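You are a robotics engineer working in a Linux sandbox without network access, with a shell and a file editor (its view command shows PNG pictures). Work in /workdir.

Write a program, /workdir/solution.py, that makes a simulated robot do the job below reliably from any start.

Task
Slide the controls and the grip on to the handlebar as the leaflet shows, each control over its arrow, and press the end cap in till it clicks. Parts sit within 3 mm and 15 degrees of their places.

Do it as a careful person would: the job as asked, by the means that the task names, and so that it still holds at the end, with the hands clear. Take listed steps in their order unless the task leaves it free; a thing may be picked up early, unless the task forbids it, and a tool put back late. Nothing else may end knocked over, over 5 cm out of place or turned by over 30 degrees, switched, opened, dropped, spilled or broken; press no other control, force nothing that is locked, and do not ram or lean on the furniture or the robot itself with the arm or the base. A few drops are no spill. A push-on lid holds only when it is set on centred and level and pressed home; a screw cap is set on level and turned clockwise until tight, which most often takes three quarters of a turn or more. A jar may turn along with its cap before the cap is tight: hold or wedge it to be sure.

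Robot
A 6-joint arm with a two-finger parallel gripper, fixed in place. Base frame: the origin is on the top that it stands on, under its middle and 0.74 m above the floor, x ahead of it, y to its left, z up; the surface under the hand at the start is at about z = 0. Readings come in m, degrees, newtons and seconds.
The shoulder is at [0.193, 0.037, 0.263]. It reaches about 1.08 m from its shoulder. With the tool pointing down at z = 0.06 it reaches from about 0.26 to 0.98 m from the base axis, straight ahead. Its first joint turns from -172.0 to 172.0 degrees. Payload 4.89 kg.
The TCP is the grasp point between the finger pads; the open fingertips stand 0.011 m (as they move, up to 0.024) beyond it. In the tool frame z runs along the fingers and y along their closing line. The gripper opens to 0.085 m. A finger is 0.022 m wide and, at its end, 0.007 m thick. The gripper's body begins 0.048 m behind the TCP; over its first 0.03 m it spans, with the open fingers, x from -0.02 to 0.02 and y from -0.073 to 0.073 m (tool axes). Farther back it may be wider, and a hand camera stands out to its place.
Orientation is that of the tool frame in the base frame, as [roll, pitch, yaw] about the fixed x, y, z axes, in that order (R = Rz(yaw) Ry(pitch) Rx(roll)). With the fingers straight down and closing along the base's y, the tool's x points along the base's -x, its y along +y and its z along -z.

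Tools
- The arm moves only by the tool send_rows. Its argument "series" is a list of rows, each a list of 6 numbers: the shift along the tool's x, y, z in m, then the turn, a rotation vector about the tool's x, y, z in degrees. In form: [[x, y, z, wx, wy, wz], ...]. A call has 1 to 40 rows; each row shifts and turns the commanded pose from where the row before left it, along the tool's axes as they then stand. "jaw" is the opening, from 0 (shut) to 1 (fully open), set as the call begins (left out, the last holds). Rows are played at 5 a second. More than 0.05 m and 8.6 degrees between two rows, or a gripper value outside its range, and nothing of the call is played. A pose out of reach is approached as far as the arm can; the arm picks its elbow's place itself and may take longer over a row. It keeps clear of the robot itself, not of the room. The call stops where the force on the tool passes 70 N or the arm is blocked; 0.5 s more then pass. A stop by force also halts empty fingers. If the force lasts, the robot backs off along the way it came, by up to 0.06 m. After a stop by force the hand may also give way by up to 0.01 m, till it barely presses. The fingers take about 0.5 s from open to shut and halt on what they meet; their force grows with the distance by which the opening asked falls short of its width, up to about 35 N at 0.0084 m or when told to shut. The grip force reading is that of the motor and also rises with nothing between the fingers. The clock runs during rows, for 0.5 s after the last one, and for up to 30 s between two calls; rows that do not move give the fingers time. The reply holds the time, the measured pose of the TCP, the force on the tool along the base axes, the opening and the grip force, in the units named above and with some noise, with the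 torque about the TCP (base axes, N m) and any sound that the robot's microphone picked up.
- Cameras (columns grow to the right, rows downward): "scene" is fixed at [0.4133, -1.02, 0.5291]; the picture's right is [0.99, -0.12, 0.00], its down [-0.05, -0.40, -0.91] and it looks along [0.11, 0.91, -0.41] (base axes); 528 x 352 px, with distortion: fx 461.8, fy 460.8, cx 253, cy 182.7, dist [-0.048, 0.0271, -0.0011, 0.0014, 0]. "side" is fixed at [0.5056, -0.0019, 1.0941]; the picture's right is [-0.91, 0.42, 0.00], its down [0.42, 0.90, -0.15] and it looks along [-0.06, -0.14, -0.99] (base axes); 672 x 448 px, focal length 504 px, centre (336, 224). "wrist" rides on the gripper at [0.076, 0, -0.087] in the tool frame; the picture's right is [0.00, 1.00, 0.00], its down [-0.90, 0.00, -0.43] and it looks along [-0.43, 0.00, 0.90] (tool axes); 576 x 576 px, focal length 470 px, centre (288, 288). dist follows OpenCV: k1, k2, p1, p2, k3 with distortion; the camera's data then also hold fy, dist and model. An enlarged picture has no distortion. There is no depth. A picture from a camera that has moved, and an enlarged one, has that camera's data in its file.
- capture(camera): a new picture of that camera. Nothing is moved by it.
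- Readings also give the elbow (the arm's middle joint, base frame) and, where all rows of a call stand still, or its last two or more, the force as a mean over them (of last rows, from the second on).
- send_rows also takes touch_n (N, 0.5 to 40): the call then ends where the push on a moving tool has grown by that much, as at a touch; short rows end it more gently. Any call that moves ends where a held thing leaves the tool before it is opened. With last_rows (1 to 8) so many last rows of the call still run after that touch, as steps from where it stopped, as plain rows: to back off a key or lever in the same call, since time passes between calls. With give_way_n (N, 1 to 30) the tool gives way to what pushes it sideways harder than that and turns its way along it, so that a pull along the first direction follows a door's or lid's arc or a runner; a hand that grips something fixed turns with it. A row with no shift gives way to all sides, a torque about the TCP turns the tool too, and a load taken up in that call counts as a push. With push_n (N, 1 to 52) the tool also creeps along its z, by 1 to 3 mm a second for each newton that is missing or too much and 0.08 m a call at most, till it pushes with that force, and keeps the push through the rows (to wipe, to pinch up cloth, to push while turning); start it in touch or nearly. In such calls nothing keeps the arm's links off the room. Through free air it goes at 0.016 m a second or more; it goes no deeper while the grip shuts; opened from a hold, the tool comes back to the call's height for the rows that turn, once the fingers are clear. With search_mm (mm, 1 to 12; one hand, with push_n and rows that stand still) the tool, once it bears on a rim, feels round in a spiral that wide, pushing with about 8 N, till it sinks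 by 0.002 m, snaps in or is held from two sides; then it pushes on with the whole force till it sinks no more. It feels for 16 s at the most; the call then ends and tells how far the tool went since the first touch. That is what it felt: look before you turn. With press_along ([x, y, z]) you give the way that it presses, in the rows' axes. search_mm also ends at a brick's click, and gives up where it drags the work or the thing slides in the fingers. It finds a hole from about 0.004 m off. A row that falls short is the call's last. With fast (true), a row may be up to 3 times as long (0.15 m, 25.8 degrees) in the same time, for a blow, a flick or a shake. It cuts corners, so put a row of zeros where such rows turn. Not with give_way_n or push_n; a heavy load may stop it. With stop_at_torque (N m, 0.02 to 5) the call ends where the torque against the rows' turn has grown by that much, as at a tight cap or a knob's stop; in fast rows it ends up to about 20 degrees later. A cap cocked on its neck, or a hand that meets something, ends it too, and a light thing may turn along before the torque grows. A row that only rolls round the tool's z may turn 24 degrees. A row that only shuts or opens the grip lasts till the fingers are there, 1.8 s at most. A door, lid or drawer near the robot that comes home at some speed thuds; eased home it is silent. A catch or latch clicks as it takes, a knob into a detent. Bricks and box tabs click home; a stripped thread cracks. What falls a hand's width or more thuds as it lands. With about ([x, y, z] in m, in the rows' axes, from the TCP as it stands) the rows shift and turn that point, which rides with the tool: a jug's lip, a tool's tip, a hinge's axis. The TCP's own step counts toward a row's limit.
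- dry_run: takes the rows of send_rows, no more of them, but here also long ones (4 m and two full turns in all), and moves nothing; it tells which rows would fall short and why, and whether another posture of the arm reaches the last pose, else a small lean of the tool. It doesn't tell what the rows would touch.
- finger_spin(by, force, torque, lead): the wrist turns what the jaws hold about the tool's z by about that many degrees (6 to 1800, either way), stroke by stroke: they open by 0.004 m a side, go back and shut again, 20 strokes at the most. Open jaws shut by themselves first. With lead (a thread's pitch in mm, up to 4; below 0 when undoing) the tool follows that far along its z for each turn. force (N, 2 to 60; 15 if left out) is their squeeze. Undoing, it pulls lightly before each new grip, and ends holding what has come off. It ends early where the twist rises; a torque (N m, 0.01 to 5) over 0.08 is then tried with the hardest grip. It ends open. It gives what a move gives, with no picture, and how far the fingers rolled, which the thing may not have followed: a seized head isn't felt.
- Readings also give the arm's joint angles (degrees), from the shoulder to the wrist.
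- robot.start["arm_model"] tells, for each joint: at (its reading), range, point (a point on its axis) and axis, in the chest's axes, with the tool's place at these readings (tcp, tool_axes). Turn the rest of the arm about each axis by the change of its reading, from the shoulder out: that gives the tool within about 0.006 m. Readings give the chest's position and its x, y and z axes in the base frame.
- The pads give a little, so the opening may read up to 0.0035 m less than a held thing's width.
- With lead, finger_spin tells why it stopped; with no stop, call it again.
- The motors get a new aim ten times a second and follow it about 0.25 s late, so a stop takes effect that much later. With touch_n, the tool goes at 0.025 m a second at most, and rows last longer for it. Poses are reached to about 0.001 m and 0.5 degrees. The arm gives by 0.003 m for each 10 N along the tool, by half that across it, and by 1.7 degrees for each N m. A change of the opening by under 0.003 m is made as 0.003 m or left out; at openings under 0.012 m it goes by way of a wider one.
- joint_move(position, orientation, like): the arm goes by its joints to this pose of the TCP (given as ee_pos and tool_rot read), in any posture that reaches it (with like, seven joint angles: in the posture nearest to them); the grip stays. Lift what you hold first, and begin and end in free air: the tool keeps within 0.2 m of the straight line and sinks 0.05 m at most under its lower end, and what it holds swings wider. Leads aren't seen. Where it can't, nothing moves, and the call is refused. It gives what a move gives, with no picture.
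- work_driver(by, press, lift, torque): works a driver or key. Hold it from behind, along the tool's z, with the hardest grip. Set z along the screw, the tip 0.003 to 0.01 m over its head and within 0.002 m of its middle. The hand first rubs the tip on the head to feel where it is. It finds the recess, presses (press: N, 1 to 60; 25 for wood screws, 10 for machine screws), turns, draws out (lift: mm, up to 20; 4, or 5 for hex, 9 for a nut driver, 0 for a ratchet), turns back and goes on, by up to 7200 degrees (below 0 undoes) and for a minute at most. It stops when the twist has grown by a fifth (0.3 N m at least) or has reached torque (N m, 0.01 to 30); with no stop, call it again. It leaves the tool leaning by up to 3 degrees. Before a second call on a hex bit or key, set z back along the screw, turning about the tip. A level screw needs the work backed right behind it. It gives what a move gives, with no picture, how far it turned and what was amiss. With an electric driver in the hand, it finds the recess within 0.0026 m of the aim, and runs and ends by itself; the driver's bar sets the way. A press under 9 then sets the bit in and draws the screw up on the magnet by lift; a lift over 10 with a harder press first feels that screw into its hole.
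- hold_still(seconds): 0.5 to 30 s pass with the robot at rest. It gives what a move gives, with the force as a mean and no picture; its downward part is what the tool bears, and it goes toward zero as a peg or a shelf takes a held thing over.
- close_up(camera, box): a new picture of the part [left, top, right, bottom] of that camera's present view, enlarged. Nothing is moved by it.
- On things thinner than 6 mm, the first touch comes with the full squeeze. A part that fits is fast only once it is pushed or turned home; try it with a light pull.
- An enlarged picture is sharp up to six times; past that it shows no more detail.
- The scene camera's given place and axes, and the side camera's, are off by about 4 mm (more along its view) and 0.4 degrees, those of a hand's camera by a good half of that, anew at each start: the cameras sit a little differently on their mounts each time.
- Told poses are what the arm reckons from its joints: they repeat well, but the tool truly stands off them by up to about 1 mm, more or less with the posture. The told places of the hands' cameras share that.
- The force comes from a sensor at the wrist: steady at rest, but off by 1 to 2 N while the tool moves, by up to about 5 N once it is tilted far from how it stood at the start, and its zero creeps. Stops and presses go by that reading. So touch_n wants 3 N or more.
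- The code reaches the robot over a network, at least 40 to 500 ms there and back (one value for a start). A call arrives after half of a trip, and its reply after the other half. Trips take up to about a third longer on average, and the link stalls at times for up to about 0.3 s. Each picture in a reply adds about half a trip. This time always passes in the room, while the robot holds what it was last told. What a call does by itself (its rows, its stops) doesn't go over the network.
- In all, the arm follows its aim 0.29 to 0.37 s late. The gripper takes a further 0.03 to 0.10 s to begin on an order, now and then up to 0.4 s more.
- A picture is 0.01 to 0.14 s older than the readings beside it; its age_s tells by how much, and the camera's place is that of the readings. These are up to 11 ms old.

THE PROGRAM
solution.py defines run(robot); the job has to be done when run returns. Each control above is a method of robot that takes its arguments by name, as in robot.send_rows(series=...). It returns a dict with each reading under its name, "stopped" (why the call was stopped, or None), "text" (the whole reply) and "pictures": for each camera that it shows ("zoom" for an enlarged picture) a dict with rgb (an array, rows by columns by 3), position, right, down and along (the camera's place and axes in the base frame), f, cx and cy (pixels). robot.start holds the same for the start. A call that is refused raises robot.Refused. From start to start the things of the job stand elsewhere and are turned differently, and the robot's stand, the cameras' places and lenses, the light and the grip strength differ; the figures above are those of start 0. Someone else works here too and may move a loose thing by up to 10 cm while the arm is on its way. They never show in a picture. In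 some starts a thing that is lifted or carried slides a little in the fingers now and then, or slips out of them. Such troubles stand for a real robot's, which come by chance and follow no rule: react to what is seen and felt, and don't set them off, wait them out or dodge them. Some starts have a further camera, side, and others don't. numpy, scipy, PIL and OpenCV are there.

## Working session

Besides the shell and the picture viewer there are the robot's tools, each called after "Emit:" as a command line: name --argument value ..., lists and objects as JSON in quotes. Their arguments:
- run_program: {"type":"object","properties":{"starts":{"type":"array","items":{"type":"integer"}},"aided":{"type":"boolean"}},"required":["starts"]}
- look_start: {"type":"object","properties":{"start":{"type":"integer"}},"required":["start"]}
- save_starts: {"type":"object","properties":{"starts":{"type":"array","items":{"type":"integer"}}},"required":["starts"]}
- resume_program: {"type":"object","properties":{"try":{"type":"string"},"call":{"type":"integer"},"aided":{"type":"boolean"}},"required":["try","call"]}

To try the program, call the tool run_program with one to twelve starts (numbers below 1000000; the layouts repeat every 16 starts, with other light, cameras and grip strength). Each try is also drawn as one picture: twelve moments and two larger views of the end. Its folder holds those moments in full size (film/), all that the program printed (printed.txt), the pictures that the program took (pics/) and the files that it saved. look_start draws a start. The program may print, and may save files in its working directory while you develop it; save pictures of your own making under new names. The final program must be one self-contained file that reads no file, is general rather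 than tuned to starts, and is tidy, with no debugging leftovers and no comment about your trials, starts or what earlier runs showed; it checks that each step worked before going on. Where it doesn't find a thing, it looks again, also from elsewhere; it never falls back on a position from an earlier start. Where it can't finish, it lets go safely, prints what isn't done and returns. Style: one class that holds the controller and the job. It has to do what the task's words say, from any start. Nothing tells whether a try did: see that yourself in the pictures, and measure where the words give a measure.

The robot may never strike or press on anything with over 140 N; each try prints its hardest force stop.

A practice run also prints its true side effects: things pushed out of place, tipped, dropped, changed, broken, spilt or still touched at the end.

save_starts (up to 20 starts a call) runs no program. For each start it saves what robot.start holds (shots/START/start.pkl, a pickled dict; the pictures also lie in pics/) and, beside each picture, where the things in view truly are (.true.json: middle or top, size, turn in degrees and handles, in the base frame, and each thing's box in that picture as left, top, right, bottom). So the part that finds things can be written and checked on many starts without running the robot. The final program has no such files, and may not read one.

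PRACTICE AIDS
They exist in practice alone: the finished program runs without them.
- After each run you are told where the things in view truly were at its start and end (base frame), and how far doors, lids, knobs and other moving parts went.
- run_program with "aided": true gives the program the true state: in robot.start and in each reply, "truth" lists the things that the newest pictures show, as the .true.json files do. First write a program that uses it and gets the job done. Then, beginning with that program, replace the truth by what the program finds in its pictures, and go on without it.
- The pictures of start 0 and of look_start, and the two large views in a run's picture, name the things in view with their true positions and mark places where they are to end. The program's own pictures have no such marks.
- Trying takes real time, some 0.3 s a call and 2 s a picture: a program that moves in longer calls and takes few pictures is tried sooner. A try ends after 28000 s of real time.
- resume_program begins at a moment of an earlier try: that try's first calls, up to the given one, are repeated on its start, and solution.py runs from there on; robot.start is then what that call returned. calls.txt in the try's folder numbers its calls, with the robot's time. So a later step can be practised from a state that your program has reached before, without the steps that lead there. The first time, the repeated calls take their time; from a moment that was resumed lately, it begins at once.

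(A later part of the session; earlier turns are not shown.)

```bash
cd /workdir; sed -n 1,380p src/e_job.py
```

```text
    # ---- finding the parts

    def forget(self, name):
        self.loose.pop(name, None)
        self.merits.pop(name, None)

    def spot_parts(self, view):
        """Bring what is known of the loose parts in line with an overview, the best matches first."""
        names = [name for name in ORDER if name not in self.fitted]
        self.mask(view, *names)
        for name, pose in list(self.loose.items()):
            in_sight, right = showing(SHAPES[name], pose, view)
            if in_sight > 0.75 and right < 0.35:
                self.forget(name)
            elif right > 0.35 and self.merits[name] > SURE:
                names.remove(name)
        self.mask(view, *names, None).hidden |= self.off_bench(view)

        def match(name, place, rests, doubt):
            merit, pose = find_part(name, view, place, self.floor(place), rests)[0]
            middle = apply(pose, SHAPES[name].middle)
            doubt += 0.12 * sum(n == name and norm(lead - middle) < 0.03 for n, lead in self.false_leads)
            return merit - doubt, name, pose

        patches = [(name, place) for name in names for colour in MARKS[name] for place in blobs(view, colour)]
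        matches = [match(name, place, RESTS[name][:1], 0) for name, place in patches]
        self.claim(view, names, matches, SURE)
        matches += [match(name, place, RESTS[name][1:], 0.04) for name, place in patches
                    if name in names and not sample(view.hidden, project(view, place[None])[0])[0]]
        self.claim(view, names, matches, 0.4)

    def claim(self, view, names, matches, enough):
        """Give each of the names its best match that no better one overlaps, and strike it off."""
        for merit, name, pose in sorted(matches, key=lambda match: -match[0]):
            canvas = draw(SHAPES[name], pose, view)[0]
            if merit > enough and name in names and np.mean(view.hidden[(canvas > 0) & (canvas != GREY)]) < 0.4:
                names.remove(name)
                view.hidden |= grown(canvas * (canvas != GREY), 0.004 * view.f)
                middle = apply(pose, SHAPES[name].middle)
                rivals = [n for n, other in self.loose.items()
                          if n == name or norm(apply(other, SHAPES[n].middle) - middle) < 0.025]
                if all(merit > self.merits[n] for n in rivals):
                    for rival in rivals:
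                        self.forget(rival)
                    self.loose[name], self.merits[name] = pose, merit

    def survey(self, first=()):
        """Look over the bench, from one place after another, until all the loose parts are known for sure."""
        places = [(-0.17, 0, 0), (0.2, -0.03, 0), (0, -0.2, 10), (0.05, 0.1, 20), (-0.3, -0.1, 15), (0.35, 0.05, 20),
                  (0.3, -0.25, 10)]
        self.survey_count += 1
        for point, slant in [(point, 5) for point in first] + [(apply(self.kit, (x, y, 0.02)), s) for x, y, s in places]:
            if all(name in self.fitted or self.merits.get(name, 0) > SURE for name in ORDER):
                return
            try:
                self.look_from(point, 0.48, slant + 8 * (self.survey_count % 3 - 1))
            except RuntimeError:
                continue
            self.spot_parts(self.picture())

    def locate(self, name):
        """Find a loose part and measure it; gives whether it was found.  A place that doesn't hold up is given up."""
        if name not in self.loose:
            self.survey(self.last_held_at)
        try:
            if name in self.loose:
                self.look_again(name)
            if name in self.loose:
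                self.measure(name)
        except RuntimeError:
            if name in self.loose:
                self.false_leads.append((name, self.middle(name)))
            self.forget(name)
            raise
        return name in self.loose

    def middle(self, name):
        return apply(self.loose[name], SHAPES[name].middle)

    def look_again(self, name):
        """Look down on a loose part, and search for whatever isn't where it was."""
        point = self.middle(name)
        self.look_from(point, 0.3, 10, without=name)
        self.spot_parts(self.picture())
        if len(self.loose) + len(self.fitted) < len(ORDER):
            self.survey([point])
        if name in self.loose and (norm(self.middle(name) - point) > 0.02 or not self.in_view(point)):
            self.look_from(self.middle(name), 0.3, 10, without=name)

    def measure(self, name):
        """Measure where and how the part under the camera lies, from there and from two sides."""
        point, size = self.middle(name), 2 * SHAPES[name].radius + 0.065
        views = [self.mask(self.picture(point, size), name)]
        matches = find_part(name, views[0], point, self.floor(point), RESTS[name])
        if matches[0][0] < 0.4:
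            raise RuntimeError("it isn't where it was")
        point, used = apply(matches[0][1], SHAPES[name].middle), []
        for _ in range(2):
            used.append(self.look_from(point, 0.28, 44, used, without=name))
            views.append(self.mask(self.picture(point, size), name))
        pose, share = self.best_fit(name, views, matches)
        if share < 0.5 - 0.04 * min(3, self.tries[name, "outline"]):
            self.tries[name, "outline"] += 1
            raise RuntimeError("its outline doesn't fit")
        self.loose[name] = ribs_on_top(pose, views) if name == "throttle" else pose
        self.merits[name] = max(share, SURE + 0.01)

    def in_view(self, point):
        local = apply(inv(self.tool @ self.lens), point)
        return local[2] < 0.43 and angle(local, UP) < 10

    def best_fit(self, name, views, matches):
        """Refine the ways of lying that all views agree with best, level and askew, and keep the best fit."""
        shape, starts, fits = SHAPES[name], [], []
        ranked = sorted(((merit + sum(best_near(shape, pose, view, 10)[0] for view in views[1:]), pose)
                         for merit, pose in matches if merit > matches[0][0] - 0.3), key=lambda match: -match[0])
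        for merit, pose in ranked:
            apart = [angle(pose[:3, 2], other[:3, 2]) if name in ROUND else norm(step_between(pose, other)[3:])
                     for other in starts]
            if merit > ranked[0][0] - 0.35 and len(starts) < 5 and min(apart, default=180) > 28:
                starts.append(pose)
        for tip in [(0, 0)] + [20 * turn(z=a)[:2, 0] for a in range(0, 360, 90)]:
            for pose in starts:
                pivot = frame(apply(pose, shape.middle), self.kit[:3, :3])
                pose, share, _ = refine(shape, pivot @ turn(*tip) @ inv(pivot) @ pose, views,
                                        (15, 15, 12, 20, 20, 20), (9, 6, 4, 2.5, 1.5, 1, 0.7))
                skin = apply(pose, shape.skin)
                afloat = abs(np.min(skin[:, 2] - self.floor(skin, -2 * MM)))
                fits.append((pose, share - 25 * max(0, afloat - 2 * MM) - 0.03 * (pose[2, 2] < 0.85)))
            if max(share for _, share in fits) > 0.85:
                break
        pose, share = max(fits, key=lambda fit: fit[1])
        if angle(pose[:3, 2], UP) < 7:
            middle = apply(pose, shape.middle)
            level = resting(shape, UP, heading(pose[:3, 0]), middle, self.floor(middle))
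            level, level_share, _ = refine(shape, level, views, (3, 3, 0.7, 0.01, 0.01, 5), (2.5, 1.5, 1, 0.7))
            if level_share > share - 0.07:
                return level, level_share
        return pose, share

    def check_hold(self):
        """Make sure that the part is still in the fingers and measure how it sits there."""
        if not self.holding():
            raise RuntimeError("it isn't in the fingers as it should be")
        held, shape = self.held, SHAPES[self.held.name]
        view = self.picture(apply(self.tool @ held.pose, shape.middle), 2 * shape.radius + 0.025)
        if held.name in RIMS and angle((inv(held.pose) @ self.lens)[:3, 3], UP) < 60:
            pose, share = fit_rims(RIMS[held.name], view.tool @ held.pose, view)
            share -= 0.15
        else:
            pose, share = fit_held(held.name, view.tool @ held.pose, view, self.reply["opening"])
        if share < 0.45:
            raise RuntimeError("its outline in the fingers doesn't fit")
        if held.name in ROUND:
            pose = pose @ turn(z=heading((inv(pose) @ view.tool)[:3, 1]) - 90 * np.sign(held.pose[1, 1]))
        held.pose = inv(view.tool) @ pose

    # ---- planning

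    def seat(self, name):
        height, azimuth = SEATS[name]
        return self.stand @ frame(height * MM * UP) @ turn(z=azimuth)

    def covered(self, name):
        """Whether a later part is on the bar above this one."""
        return any(other in self.fitted for other in ORDER[ORDER.index(name) + 1:])

    def way_out(self, tool, opening, things):
        """A pose to which the open hand can draw straight back, or None."""
        back = -tool[:3, 2]
        for length, way in itertools.product((0.06, 0.1), (back, UP, back * (1, 1, 0.3))):
            clear = frame(length * way / norm(way)) @ tool
            if self.clearance(joints_for(clear), opening, things) > 0.008 and self.free_line(tool, clear, opening, things):
                return clear
        return None

    def plan_mount(self, name, hold, width, margin=1.2 * MM, yaws=None):
        """How to take a part, held thus, down the bar, and how far above its seat to let it go."""
        things, opening, best = self.things(name), width + 0.008, None
        for yaw in yaws or range(0, 360, 30 if name in ROUND else 360):
            seat = self.seat(name) @ turn(z=yaw)
            tool = seat @ inv(hold)
            over = raised(tool, BAR_TOP + 0.02 - seat[2, 3])
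            joints = joints_for(over)
            if tool[2, 0] < -0.35 or tool[2, 2] > -0.25 or joints is None or joints_for(tool) is None:
                continue
            cost = 0.02 * angle(tool[:3, 2], -UP) + 0.15 * max(0, abs(joints[4] - 90) - 45) \
                + 0.1 * max(0, abs(joints[5]) - 130) + 0.1 * max(0, 45 - joints[2]) + 0.002 * abs(joints[5])
            if best and cost > best.cost:
                continue
            cost += 0.3 * max(0, 18 - self.clearance(joints, opening, things) / MM)
            drop = next((drop for drop in np.arange(0, 0.02 + 0.012 * (margin < 0.002), 0.002)
                         if self.clearance(joints_for(raised(tool, drop)), opening, things) > min(margin + MM, 2.2 * MM)), None)
            if drop is None or not self.free_line(raised(tool, drop + 0.008), over, opening, things, margin):
                continue
            gap = self.clearance(joints_for(raised(tool, drop + 0.008)), opening, things)
            cost += 0.35 * drop / MM + 0.8 * max(0, 7 - gap / MM)
            if best is None or cost < best.cost:
                if self.way_off(name, raised(tool, drop), hold, opening) is not None:
                    best = SimpleNamespace(cost=cost, yaw=yaw, seat=seat, tool=tool, over=over, drop=drop, opening=opening)
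        return best

    def way_off(self, name, tool, hold, opening):
        """A pose to which the open hand can draw back from a part on the bar, or None."""
        things = self.things(name, tool @ hold, -2.5 * MM)
        away, over = self.way_out(tool, opening, things), raised(tool, max(0.03, BAR_TOP + 0.03 - (tool @ hold)[2, 3]))
        return over if away is None and self.free_line(tool, over, opening, things) else away

    def plan_turn(self, name, pose):
        """How to grip a part on the bar and turn it to its arrow, or part of the way there."""
        error = 0 if name in ROUND else heading((inv(pose) @ self.seat(name))[:3, 0])
        others, lift = self.things(name), 0 if self.covered(name) else 1.5 * MM
        ranked = sorted(grasps(name), key=lambda grasp: off_axis(grasp[0]) - min(bearing(*grasp), 20))
        for share, (where, grasp) in itertools.product((1, 0.6, 0.3), ranked):
            for twin in [twin for twin in twins(name, pose) if twin[2, 2] > 0]:
                tool, opening = twin @ grasp, where.width + 0.008
                if tool[2, 0] < -0.2 or tool[2, 2] > -0.25 or bearing(where, grasp) < 5:
                    continue
                way = [raised(twin, lift) @ turn(z=yaw) @ grasp
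                       for yaw in np.linspace(0, share * error, int(abs(share * error) / 4) + 2)]
                if all(self.clearance(joints_for(at), opening, others) > 1.5 * MM for at in [tool] + way[::-1]):
                    near = self.way_off(name, tool, inv(grasp), opening)
                    if near is not None and self.way_off(name, way[-1], inv(grasp), opening) is not None:
                        end = way[-1]
                        while (end @ inv(grasp))[2, 3] > SEATS[name][0] * MM + MM and share == 1 \
                                and self.clearance(joints_for(raised(end, -MM)), opening, others) > 2 * MM:
                            end = raised(end, -MM)
                        return SimpleNamespace(tool=tool, near=near, way=way, end=end, hold=inv(grasp),
                                               width=where.width, opening=opening)
        raise RuntimeError("the hand can't get at it on the bar")

    def picks(self, name, pose, costs):
        """The free ways to pick up a part that lies at this pose, best first.

        costs maps the numbers of the grasps that will do to what they cost later on.
        """
        shape, queue = SHAPES[name], []
        for twin, (number, cost) in itertools.product(twins(name, pose), costs.items()):
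            where, grasp = grasps(name)[number]
            tool = twin @ grasp
            if tool[2, 2] < -0.4:
                cost += 0.01 * angle(tool[:3, 2], -UP) + 3 * self.tries[name, number]
                queue += [(cost + tight - min(bearing(where, grasp), 20), len(queue) + k, None,
                           SimpleNamespace(cost=cost + tight, part=twin, tool=tool, where=where, width=where.width,
                                           number=number, opening=min(where.width + slack, OPEN), slack=slack))
                          for k, (slack, tight) in enumerate(((0.016, 0), (0.009, 0.5), (0.0055, 3)))]
        others, things = self.things(name), self.things(name, pose)
        heapq.heapify(queue)
        while queue:
            _, number, lifted, pick = heapq.heappop(queue)
            if not lifted:
                full = bearing(pick.where, inv(pick.part) @ pick.tool)
                tips = apply(pick.tool, np.concatenate([hand_at(round(w, 3)).tips for w in (pick.width, pick.opening)]))
                pick.tool = raised(pick.tool, max(0, np.max(self.floor(tips, pick.slack / 4) + 0.002 - tips[:, 2])))
                length = bearing(pick.where, inv(pick.part) @ pick.tool)
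                if length > min(5.5, 0.6 * full):
                    pick.cost -= min(length, 20)
                    heapq.heappush(queue, (pick.cost, number, True, pick))
                continue
            joints = joints_for(pick.tool)
            if min(self.clearance(joints, pick.width, others), self.clearance(joints, pick.opening, things)) > 1.2 * MM:
                pick.near, pick.hold = self.way_out(pick.tool, pick.opening, things), inv(pick.tool) @ pick.part
                core = apply(pick.hold, 0.8 * shape.skin[::6] + 0.2 * shape.middle)
                for pick.lifted in (raised(pick.tool, 0.05), pick.near) if pick.near is not None else ():
                    if self.free_line(raised(pick.tool, 0.003), pick.lifted, pick.width, others, load=core):
                        yield pick
                        break

    def free_places(self, name, near):
        """Level places with room round them, within easy reach, the nearest first."""
        things = self.things(name)
        grid = apply(self.kit, [(x, y, 0) for x in np.arange(-0.33, 0.42, 0.03) for y in np.arange(-0.31, 0.1, 0.03)])
        span = SHAPES[name].radius + 0.012
        grid[:, 2] = self.floor(grid)
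        room = cKDTree(things.points[:, :2]).query(grid[:, :2])[0] - span
        good = (self.floor(grid, span) == self.floor(grid, -span)) & (grid[:, 2] < 0.015) & (room > 0.03) \
            & (self.room_gaps(grid + 0.15 * UP) > 0.12)
        cost = norm(grid - near, axis=1) + 4 * np.maximum(0, 0.1 - room) \
            + 3 * np.maximum(0, np.abs(norm(grid - SHOULDER * (1, 1, 0), axis=1) - 0.56) - 0.08)
        places = []
        for place in grid[good][np.argsort(cost[good])]:
            if all(norm(place - other) > 0.1 for other in places):
                places.append(place)
        return places[:4]

    def plan_put(self, name, hold, width, targets):
        """How to set a part, held thus, down at the first of these poses that the hand can manage."""
        things = self.things(name)
        for target, drop in itertools.product(targets, (0, 0.003)):
            tool = raised(target, drop) @ inv(hold)
            if tool[2, 2] < -0.35 and self.clearance(joints_for(tool), width + 0.01, things) > 1.2 * MM \
                    and self.free_line(tool, raised(tool, 0.05), width, things, MM):
                away = self.way_out(raised(tool, MM), width + 0.01, self.things(name, target, -2.5 * MM))
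                if away is not None:
                    return SimpleNamespace(target=target, tool=tool, away=away, opening=width + 0.01)
        return None

    def moves(self, name, pose, targets):
        """The picks from which the part, lying at this pose, can be set down at one of the targets."""
        costs = {}
        for number, (where, grasp) in enumerate(grasps(name) if targets else []):
            tool = targets[0] @ grasp
            lowest = apply(tool, hand_at(round(where.width + 0.01, 3)).points)[:, 2].min()
            if tool[2, 2] < -0.35 and lowest > apply(targets[0], SHAPES[name].corners)[:, 2].min() - 0.003:
                costs[number] = off_axis(where)
        for pick in itertools.islice(self.picks(name, pose, costs), 60):
            if self.plan_put(name, pick.hold, pick.width, targets):
                yield pick

    def plan_detour(self, name, costs, places, upright):
        """For a part that can't be stood up at once: a pick, and ways to lay it down from which that can be done."""
        pose, stages, fallback = self.loose[name], [upright], None
        present = min(RESTS[name], key=lambda up: angle(up, twins(name, pose)[0][2, :3]))
        nearer = [up for up in RESTS[name] + [TIPPING] if 0 < angle(up, UP) < angle(present, UP) - 25]

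        def onward(target):
            ways = [self.picks(name, target, costs)] + [self.moves(name, target, stage) for stage in stages]
            return any(itertools.chain(*ways))

        for up in nearer + [present]:
            targets = [resting(SHAPES[name], up, yaw, place, place[2]) for place in places for yaw in range(0, 360, 30)]
            untried = list(targets)
            for pick in itertools.islice(self.moves(name, pose, targets), 6):
                fallback = fallback or (pick, targets)
                while put := self.plan_put(name, pick.hold, pick.width, untried):
                    if up == TIPPING or onward(put.target):
                        return pick, [put.target] + targets
                    untried = [target for target in untried if target is not put.target]
            stages.append(targets)
        return fallback or (None, None)

    def plan_rake(self, name):
        """For a part that is hemmed in: how the shut fingers get behind it, and the shift that takes it into the open."""
        pose, middle = self.loose[name], self.middle(name)
        skin, others, things = apply(pose, SHAPES[name].skin[::3]), self.things(name), self.things(name, pose)
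        foot, tips = skin[:, 2].min(), hand_at(0).tips

        def room(shift):
            moved = skin + shift
            if np.any(self.floor(moved) > np.maximum(moved[:, 2], self.floor(skin)) + MM):
                return -1.0
            return min(others.tree.query(moved)[0].min(), self.room_gaps(moved * (1, 1, 0) + 0.12 * UP).min(),
                       box_gaps(apply(inv(self.kit @ LEAFLET_POSE), moved), LEAFLET).min())

        shifts = [0.07 * turn(z=azimuth)[:3, 0] for azimuth in range(0, 360, 20)]
        shifts = [shift for shift in shifts if min(room(k * shift) for k in (0.1, 0.3, 0.6, 1)) > min(room(0), 0.004) - MM]
        for shift, lean, azimuth in itertools.product(sorted(shifts, key=room, reverse=True), (0, 30, 50, 65), range(0, 360, 30)):
            tool = hand_axes(azimuth, lean)
            tool[:3, 3] = np.r_[middle[:2], foot + 0.003 - apply(tool, tips)[:, 2].min()]
            tool[:2, 3] -= fingertip(0) * tool[:2, 2]
            starts = (frame(-k * shift) @ tool for k in np.arange(0.3, 1.1, 0.1))
            start = next((at for at in starts if self.clearance(joints_for(at), 0, things) > 2 * MM), None)
            if start is not None and self.free_line(start, frame(0.6 * shift) @ tool, 0, others):
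                if (near := self.way_out(start, 0, things)) is not None:
                    return SimpleNamespace(near=near, start=start, end=frame(0.6 * shift) @ tool, shift=shift)
        raise RuntimeError("the hand can't get at it")

    def plan(self, name):
        """Choose a pick, and the poses to set the part down at if it can't go to the bar from that pick."""
        pose, shape = self.loose[name], SHAPES[name]
        mounts = {number: self.plan_mount(name, inv(grasp), where.width, 5.5 * MM)
                  for number, (where, grasp) in enumerate(grasps(name))
                  if fit_for_bar(name, where, grasp)}
        costs = {number: mount.cost + off_axis(grasps(name)[number][0]) for number, mount in mounts.items() if mount}
        if not costs:
            raise RuntimeError("the hand can't take it down the bar")
        ideal = min(cost - min(bearing(*grasps(name)[number]), 20) for number, cost in costs.items())
        direct = next(self.picks(name, pose, costs), None)
        if direct and direct.cost < ideal + 8:
            return direct, None
        places = self.free_places(name, pose[:3, 3])
        upright = []
        for place, yaw in itertools.product(places, range(0, 360, 360 if name in ROUND else 20)):
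            target = resting(shape, UP, yaw, place, place[2])
            then = next(self.picks(name, target, costs), None)
            if then and (direct is None or then.cost < direct.cost - 5):
                upright += [(then.cost + 0.01 * len(upright), twin) for twin in twins(name, target) if twin[2, 2] > 0]
        upright = [target for _, target in sorted(upright, key=lambda pair: pair[0])]
        pick = next(self.moves(name, pose, upright), None)
```

```bash
cd /workdir; sed -n 380,720p src/e_job.py; sed -n 105,135p src/d_job.py
```

```text
        pick = next(self.moves(name, pose, upright), None)
        if pick:
            return pick, upright
        return (direct, None) if direct else self.plan_detour(name, costs, places[:3], upright)

    # ---- handling

    def take(self, name, pick):
        """Shut the fingers on the part, after a last look from close by."""
        shape = FACES[name]
        self.set_jaw(pick.opening)
        self.travel(pick.near)
        view = self.mask(self.picture(apply(pick.part, shape.middle), 2 * shape.radius + 0.03), name)
        pose, share, _ = refine(shape, pick.part, [view], (3, 3, 0.15, 0.2, 0.2, 0.2 if name in ROUND else 4),
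                                (3, 2, 1.2, 0.8))
        if share < 0.4 or norm(pose[:3, 3] - pick.part[:3, 3]) > 0.005:
            raise RuntimeError("it isn't where it was")
        pick.tool = pose @ inv(pick.hold)
        self.shut_on(name, pick)

    def shut_on(self, name, pick):
        """Bring the open fingers round the part and shut them; the rubber grip is only squeezed part of the way."""
        tool = pick.tool
        if self.slide(tool @ twist(0.6 * step_between(tool, pick.near))) or self.slide(tool, 0.004, touch_n=6):
            self.slide(pick.near)
            raise RuntimeError("the fingers met something")
        self.set_jaw(FIRM if name == "grip" else 0)
        width = self.reply["opening"]
        if not (FIRM + 0.002 if name == "grip" else pick.width - 0.003) < width < pick.width + 0.003:
            self.set_jaw(pick.opening)
            self.slide(pick.near)
            raise RuntimeError("the fingers didn't shut on it")
        self.held = SimpleNamespace(name=name, pose=pick.hold, width=pick.width,
                                    least=max(width - 0.003, (width + self.jaw) / 2))
        self.held.pose = inv(self.tool) @ tool @ pick.hold

    def pick_up(self, name, pick):
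        lift = frame((pick.lifted - pick.tool)[:3, 3])
        self.take(name, pick)
        self.forget(name)
        self.slide(lift @ self.asked, 0.01)
        self.check_hold()

    def rake(self, name):
        """Push a loose part to where there is more room round it."""
        rake = self.plan_rake(name)
        self.set_jaw(0)
        self.travel(rake.near)
        if self.slide(rake.start, 0.004, touch_n=4):
            raise RuntimeError("the fingers met something")
        self.slide(rake.end, 0.004, touch_n=6)
        self.slide(frame(-0.1 * rake.shift) @ self.asked)
        self.loose[name] = frame(rake.shift + (self.tool - rake.end)[:3, 3] * (1, 1, 0)) @ self.loose[name]

    def holding(self):
        return self.held is not None and self.held.least < self.reply["opening"] < self.held.width + 0.004

    def let_go(self, opening, away):
        """Open the fingers and draw them back by this shift."""
        self.held = None
        self.set_jaw(opening)
        self.slide(frame(away) @ self.asked, 0.01)

    def put_down(self, targets=None):
        """Set the held part down, at one of these poses or else wherever there is room, and let go."""
        held, shape = self.held, SHAPES[self.held.name]
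        now = self.tool @ held.pose
        anywhere = [resting(shape, up, heading(now[:3, 0]) + yaw, place, place[2])
                    for up in (UP, now[2, :3], -held.pose[2, :3]) for place in self.free_places(held.name, now[:3, 3])
                    for yaw in sorted(range(-180, 180, 30), key=abs)]
        put = self.plan_put(held.name, held.pose, held.width, (targets or []) + anywhere)
        if put is None:
            raise RuntimeError("there is no room to set it down")
        self.travel(raised(put.tool, 0.05))
        if not self.slide(raised(put.tool, 0.012), 0.012):
            self.slide(raised(put.tool, -0.0007), 0.001, touch_n=3.5)
        if self.holding():
            self.loose[held.name], self.merits[held.name] = put.target, SURE + 0.01
        self.let_go(put.opening, (put.away - put.tool)[:3, 3])

    def beside(self, over):
        """A pose near this one from which the camera sees the bar's end past the fingers and the part."""
        view = SimpleNamespace(pose=self.lens, f=self.focal, centre=self.pixels / 2)
        size = (self.pixels,) * 2
        covered = grown(draw(hand_at(round(self.held.width, 3)).shape, np.eye(4), view, size)[0]
                        | draw(SHAPES[self.held.name], self.held.pose, view, size)[0], 25)
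        things, load = self.things(), self.load()
        shifts = [distance * turn(z=azimuth)[:3, 0] + height * UP for height in (0, 0.04)
                  for distance in (0.04, 0.05, 0.06, 0.07, 0.085) for azimuth in range(0, 360, 20)]
        for margin, shift in itertools.product((0.012, 0.004), shifts):
            tool = frame(shift) @ over
            rim = project(view, apply(inv(tool) @ self.stand, BORE.corners))[0]
            if not sample(covered, rim, 1).any() \
                    and self.clearance(joints_for(tool), self.held.width, things, load) > margin:
                return tool
        raise RuntimeError("the bar's end can't be seen past it")

    def sight_bar(self):
        """Measure the bar's end and shift the stand, with what is on it, to suit."""
        view = self.picture(apply(self.stand, BAR_TOP * UP), 0.055)
        fits = [refine(BORE, self.stand @ frame((x, y, 0)), [view], (5, 5, 0.3, 0.01, 0.01, 0.01), (3, 2, 1, 0.5))[:2]
                for x, y in itertools.product((0, -0.006, 0.006), repeat=2)]
        stand, share = max(fits, key=lambda fit: fit[1])
        if share < 0.6:
            self.stand_in_doubt = True
            raise RuntimeError("the bar's end isn't where it was")
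        self.shift_stand(stand)

    def side_push(self, unloaded):
        return (np.array(self.reply["contact_force"]) - unloaded) * (1, 1, 0)

    def thread(self, mount, unloaded):
        """Start the part on the bar by light pecks, following the push of its chamfer; gives whether that is over."""
        entry = raised(mount.tool, BAR_TOP - mount.seat[2, 3])
        for offset in [0 * UP] + [1.8 * MM * turn(z=azimuth)[:3, 0] for azimuth in (0, 180, 90, 270)]:
            aim, height = frame(offset) @ entry, 0.0045
            self.slide(raised(aim, height), 0.006)
            for _ in range(5):
                stopped = self.follow([raised(aim, h) for h in np.arange(height, -0.008, -0.0007)], touch_n=3.5)
                before, height = height, self.tool[2, 3] - entry[2, 3] + 0.0007
                if not stopped or height < -0.0045 or not self.holding():
                    return True
                push = self.side_push(unloaded)
                aim = frame((self.tool - aim)[:3, 3] * (1, 1, 0)) @ aim
                if norm(push) > 0.55:
                    aim = frame(0.6 * MM * push / norm(push)) @ aim
                elif height > before - 0.0005:
                    break
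        return False

    def thread_grip(self, mount, offset):
        """Stand the grip on the bar's end, let it spring round and push it on; the bar inside then keeps it round."""
        entry = frame(offset) @ raised(mount.tool, BAR_TOP - mount.seat[2, 3])
        self.slide(raised(entry, 0.0045), 0.006)
        self.slide(raised(entry, -0.003), 0.0007, touch_n=3)
        self.set_jaw(EASED)
        pushed = raised(entry, self.tool[2, 3] - entry[2, 3] - 0.009)
        for _ in range(3):
            if not self.slide(pushed, 0.001):
                break
        self.set_jaw(FIRM)
        if self.reply["opening"] < 0.029:
            self.held.pose = inv(self.tool) @ entry @ self.held.pose
            return False
        self.set_jaw(EASED)
        return True

    def lower(self, level, unloaded):
        """Guide the held part down the bar till the tool is at this level, giving way where the bar pushes it."""
        stops = 0
        while self.holding() and stops < 5 and (left := self.asked[2, 3] - level) > 0.0005:
            start = frame(np.clip(self.side_push(unloaded) / 7000, -MM, MM)) @ self.asked
            if left > 0.006:
                stopped = self.slide(raised(start, -min(left - 0.004, 0.025)), 0.003, touch_n=5)
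            else:
                stopped = self.slide(raised(start, -left), 0.001, touch_n=4)
            stuck = stopped and start[2, 3] - self.tool[2, 3] < 0.005
            stops = stops + 1 + 2 * (left < 0.006) if stuck else 0

    def mount(self):
        """Take the held part to the bar, thread it on, guide it down and let go."""
        name = self.held.name
        mount = self.plan_mount(name, self.held.pose, self.held.width)
        for nudge in (0, 1, -1):
            if mount is None:
                raise RuntimeError("it sits too awkwardly in the fingers")
            self.travel(self.beside(mount.over))
            self.sight_bar()
            self.check_hold()
            mount = self.plan_mount(name, self.held.pose, self.held.width, yaws=[mount.yaw])
            if mount is None:
                continue
            self.slide(mount.over)
            unloaded = self.feel()
            self.fitted[name] = mount.seat
            if self.thread_grip(mount, nudge * MM * mount.tool[:3, 0]) if name == "grip" else self.thread(mount, unloaded):
                self.lower(mount.tool[2, 3] + mount.drop, unloaded)
                depth = BAR_TOP - (self.tool @ self.held.pose)[2, 3]
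                if not self.holding() or depth > min(0.03, (BAR_TOP - mount.seat[2, 3]) / 2):
                    self.leave_on_bar(mount.opening)
                    return
            self.slide(mount.over)
            del self.fitted[name]
        raise RuntimeError("it won't go on to the bar")

    def leave_on_bar(self, opening):
        away = self.way_off(self.held.name, self.tool, self.held.pose, opening)
        self.let_go(opening, -0.06 * self.tool[:3, 2] if away is None else (away - self.tool)[:3, 3])

    def side_views(self, name, height, size):
        """Two views of the bar at this height, from the side that the part is to point to."""
        point, views, used = apply(self.stand, height * UP), [], []
        for side in (-40, 40):
            prefer = None if name in ROUND else heading(self.seat(name)[:3, 0]) + side
            used.append(self.look_from(point, 0.28, 52, used, prefer, name))
            views.append(self.mask_stack(self.picture(point, size), name))
        return views

    def inspect(self, name):
        """Look for a part on the bar.  It counts as fitted there, or as loose if it is perched on the bar's end."""
        seat, shape = self.seat(name), SHAPES[name]
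        views = self.side_views(name, seat[2, 3] + shape.middle[2] + 0.01, 0.16)
        fits = [fit_on_bar(name, seat, views)]
        if fits[0][1] < 0.65:
            views += self.side_views(name, 0.2, 0.2) if name != "cap" else []
            places = [(0, 0, z) for z in np.arange(0, BAR_TOP - seat[2, 3] - 0.002, 0.006)]
            places += itertools.product(*[(-0.01, -0.005, 0, 0.005, 0.01)] * 2, [BAR_TOP + 0.0001 - seat[2, 3]])
            starts = [frame(place) @ seat @ turn(z=yaw) for place in places
                      for yaw in range(0, 360, 360 if name in ROUND else 15)]
            starts.sort(key=lambda start: -sum(sorted(showing(shape, start, view)[1] for view in views)[-2:]))
            fits += [fit_on_bar(name, start, views) for start in starts[:5]]
        pose, share = max(fits, key=lambda fit: fit[1])
        if not self.covered(name):
            self.fitted.pop(name, None)
        if share > 0.55 and pose[2, 3] < BAR_TOP - 0.003:
            self.fitted[name] = pose
        elif share > 0.55:
            self.loose[name], self.merits[name] = pose, 1.0

    def seated(self, name):
        """Whether the part was last seen close enough to its place."""
        error = inv(self.seat(name)) @ self.fitted[name]
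        return error[2, 3] < 2.6 * MM and (name in ROUND or abs(heading(error[:3, 0])) < 8)

    def reseat(self, name):
        """Grip a part that is on the bar, turn it over its arrow and guide it down."""
        pose = self.fitted[name]
        pose = frame(np.r_[self.stand[:2, 3], pose[2, 3]]) @ turn(z=heading(pose[:3, 0]))
        plan = self.plan_turn(name, pose)
        self.set_jaw(plan.opening)
        self.travel(plan.near)
        unloaded = self.feel()
        self.shut_on(name, plan)
        if not self.follow(plan.way, touch_n=12):
            self.lower(plan.end[2, 3], unloaded)
        self.fitted[name] = self.tool @ self.held.pose
        self.leave_on_bar(plan.opening)

    def press_cap(self):
        """Push the end cap home with the shut fingers, harder each time until it clicks."""
        self.set_jaw(0)
        top = apply(self.stand, (0, 0, self.fitted["cap"][2, 3] + RING_HEIGHTS["cap"] * MM))
        things = self.things()
        options = [frame(top + (fingertip(0) + 0.02) * UP) @ hand_axes(azimuth, 0) for azimuth in range(0, 360, 30)]
        options = [tool for tool in options if self.clearance(joints_for(tool), 0, things) > 0.012]
        if not options:
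            raise RuntimeError("the hand can't get over it")
        tool = min(options, key=lambda tool: np.abs(joints_for(tool) - self.joints).max())
        self.travel(tool)
        self.slide(raised(tool, -0.025), 0.002, touch_n=4)
        for force in (16, 26, 38):
            self.send([STILL] * 12, push_n=force)
            if self.clicked:
                break
        self.presses += 1
        self.slide(raised(self.asked, 0.05))
        self.asked = self.tool

    def fetch(self, name):
        """Take a loose part to the bar or, where no grip on it allows that, set it down in a better way."""
        pick, targets = self.plan(name)
        if pick is None:
            self.rake(name)
            return
        self.tries[name, pick.number] += 1
        self.pick_up(name, pick)
        if targets:
            self.put_down(targets)
        else:
            self.mount()

    def fit(self, name):
        """Get one part on to its seat, and see that it is there."""
        reason, misses = "it doesn't stay at its place", 0
        for _ in range(30):
            try:
                self.recover()
                if name in self.fitted or not self.locate(name):
                    self.inspect(name)
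                if name in self.loose:
                    self.fetch(name)
                elif name not in self.fitted:
                    reason, misses = "it isn't to be seen", misses + 1
                    self.stand_in_doubt, self.false_leads = misses % 3 == 2, []
                    if misses > 7:
                        break
                elif name == "cap" and (self.presses < (1 if self.clicked else 2) or not self.seated(name)):
                    self.press_cap()
                elif self.seated(name):
                    return
                else:
                    self.reseat(name)
            except self.troubles as error:
                reason = error
                print(f"{name}: {error}")
        raise RuntimeError(f"the {name} isn't at its place: {reason}")

    def recover(self):
        """Get the hand clear and, after a setback, set down what it still holds."""
        if self.held:
            self.last_held_at = [self.tool[:3, 3] * (1, 1, 0) + 0.02 * UP]
        if not self.holding():
            self.held = None
        self.back_off()
        if self.held:
            self.put_down()
        if self.stand_in_doubt:
            self.check_stand()

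    def give_up(self):
        """Leave the hand empty and clear; with no better place, what it holds goes straight down."""
        try:
            self.recover()
        except self.troubles:
            if self.holding():
                self.slide(raised(self.tool, -self.tool[2, 3]), 0.004, touch_n=4)
                self.let_go(self.held.width + 0.012, 0.08 * UP)

    def run(self):
        try:
            self.find_stand()
            self.survey()
            for name in ORDER + ORDER[:4]:
                self.fit(name)
        except self.troubles as error:
            print(f"Not done: {error}; not on the bar: {', '.join(n for n in ORDER if n not in self.fitted) or 'nothing'}")
            if self.kit is not None:
                self.give_up()
        else:
            print("All parts are at their places" + ("." if self.clicked else ", but the cap wasn't heard to click."))


def run(robot):
    HandlebarFitter(robot).run()
        opening = self.held.width if self.held else self.jaw

        def gaps(shift):
            return [self.clearance(joints_for(frame(k * shift) @ self.tool), opening, things, load)
                    for k in (0, 0.05, 0.12, 0.25, 0.5, 0.75, 1)]

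        if gaps(0 * UP)[0] < 0.018:
            ways = [UP, -self.tool[:3, 2]] + [hand_axes(azimuth, lean)[:3, 0]
                                              for azimuth in range(0, 360, 45) for lean in (0, 45)]
            shifts = [length * way for way in ways for length in (0.07, 0.12)]
            shift = max(shifts, key=lambda shift: sum(gaps(shift)) + 5 * min(gaps(shift)[1:]) + 0.02 * shift[2])
            self.slide(frame(shift) @ self.tool, 0.005, touch_n=8)

    # ---- keeping clear

    def things(self, without=None, close=None, room=0.0):
        """Points on the bar and the parts, with the room to leave round each.

        The part named by without is left out, or else taken at the pose close, with that room.
        """
        sets = [(apply(self.stand, BAR.skin), 0)]
        sets += [(apply(pose, SHAPES[n].skin), 0) for n, pose in self.fitted.items() if n != without]
        sets += [(apply(pose, SHAPES[n].skin), 0.004) for n, pose in self.loose.items() if n != without]
        if close is not None:
            sets.append((apply(close, SHAPES[without].skin), room))
        points = np.concatenate([skin for skin, _ in sets])
        return SimpleNamespace(points=points, tree=cKDTree(points),
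                               room=np.concatenate([np.full(len(skin), room) for skin, room in sets]))

    def floor(self, points, spread=0.0):
        """The height of the table, the board or the stand's plate under the points."""
```

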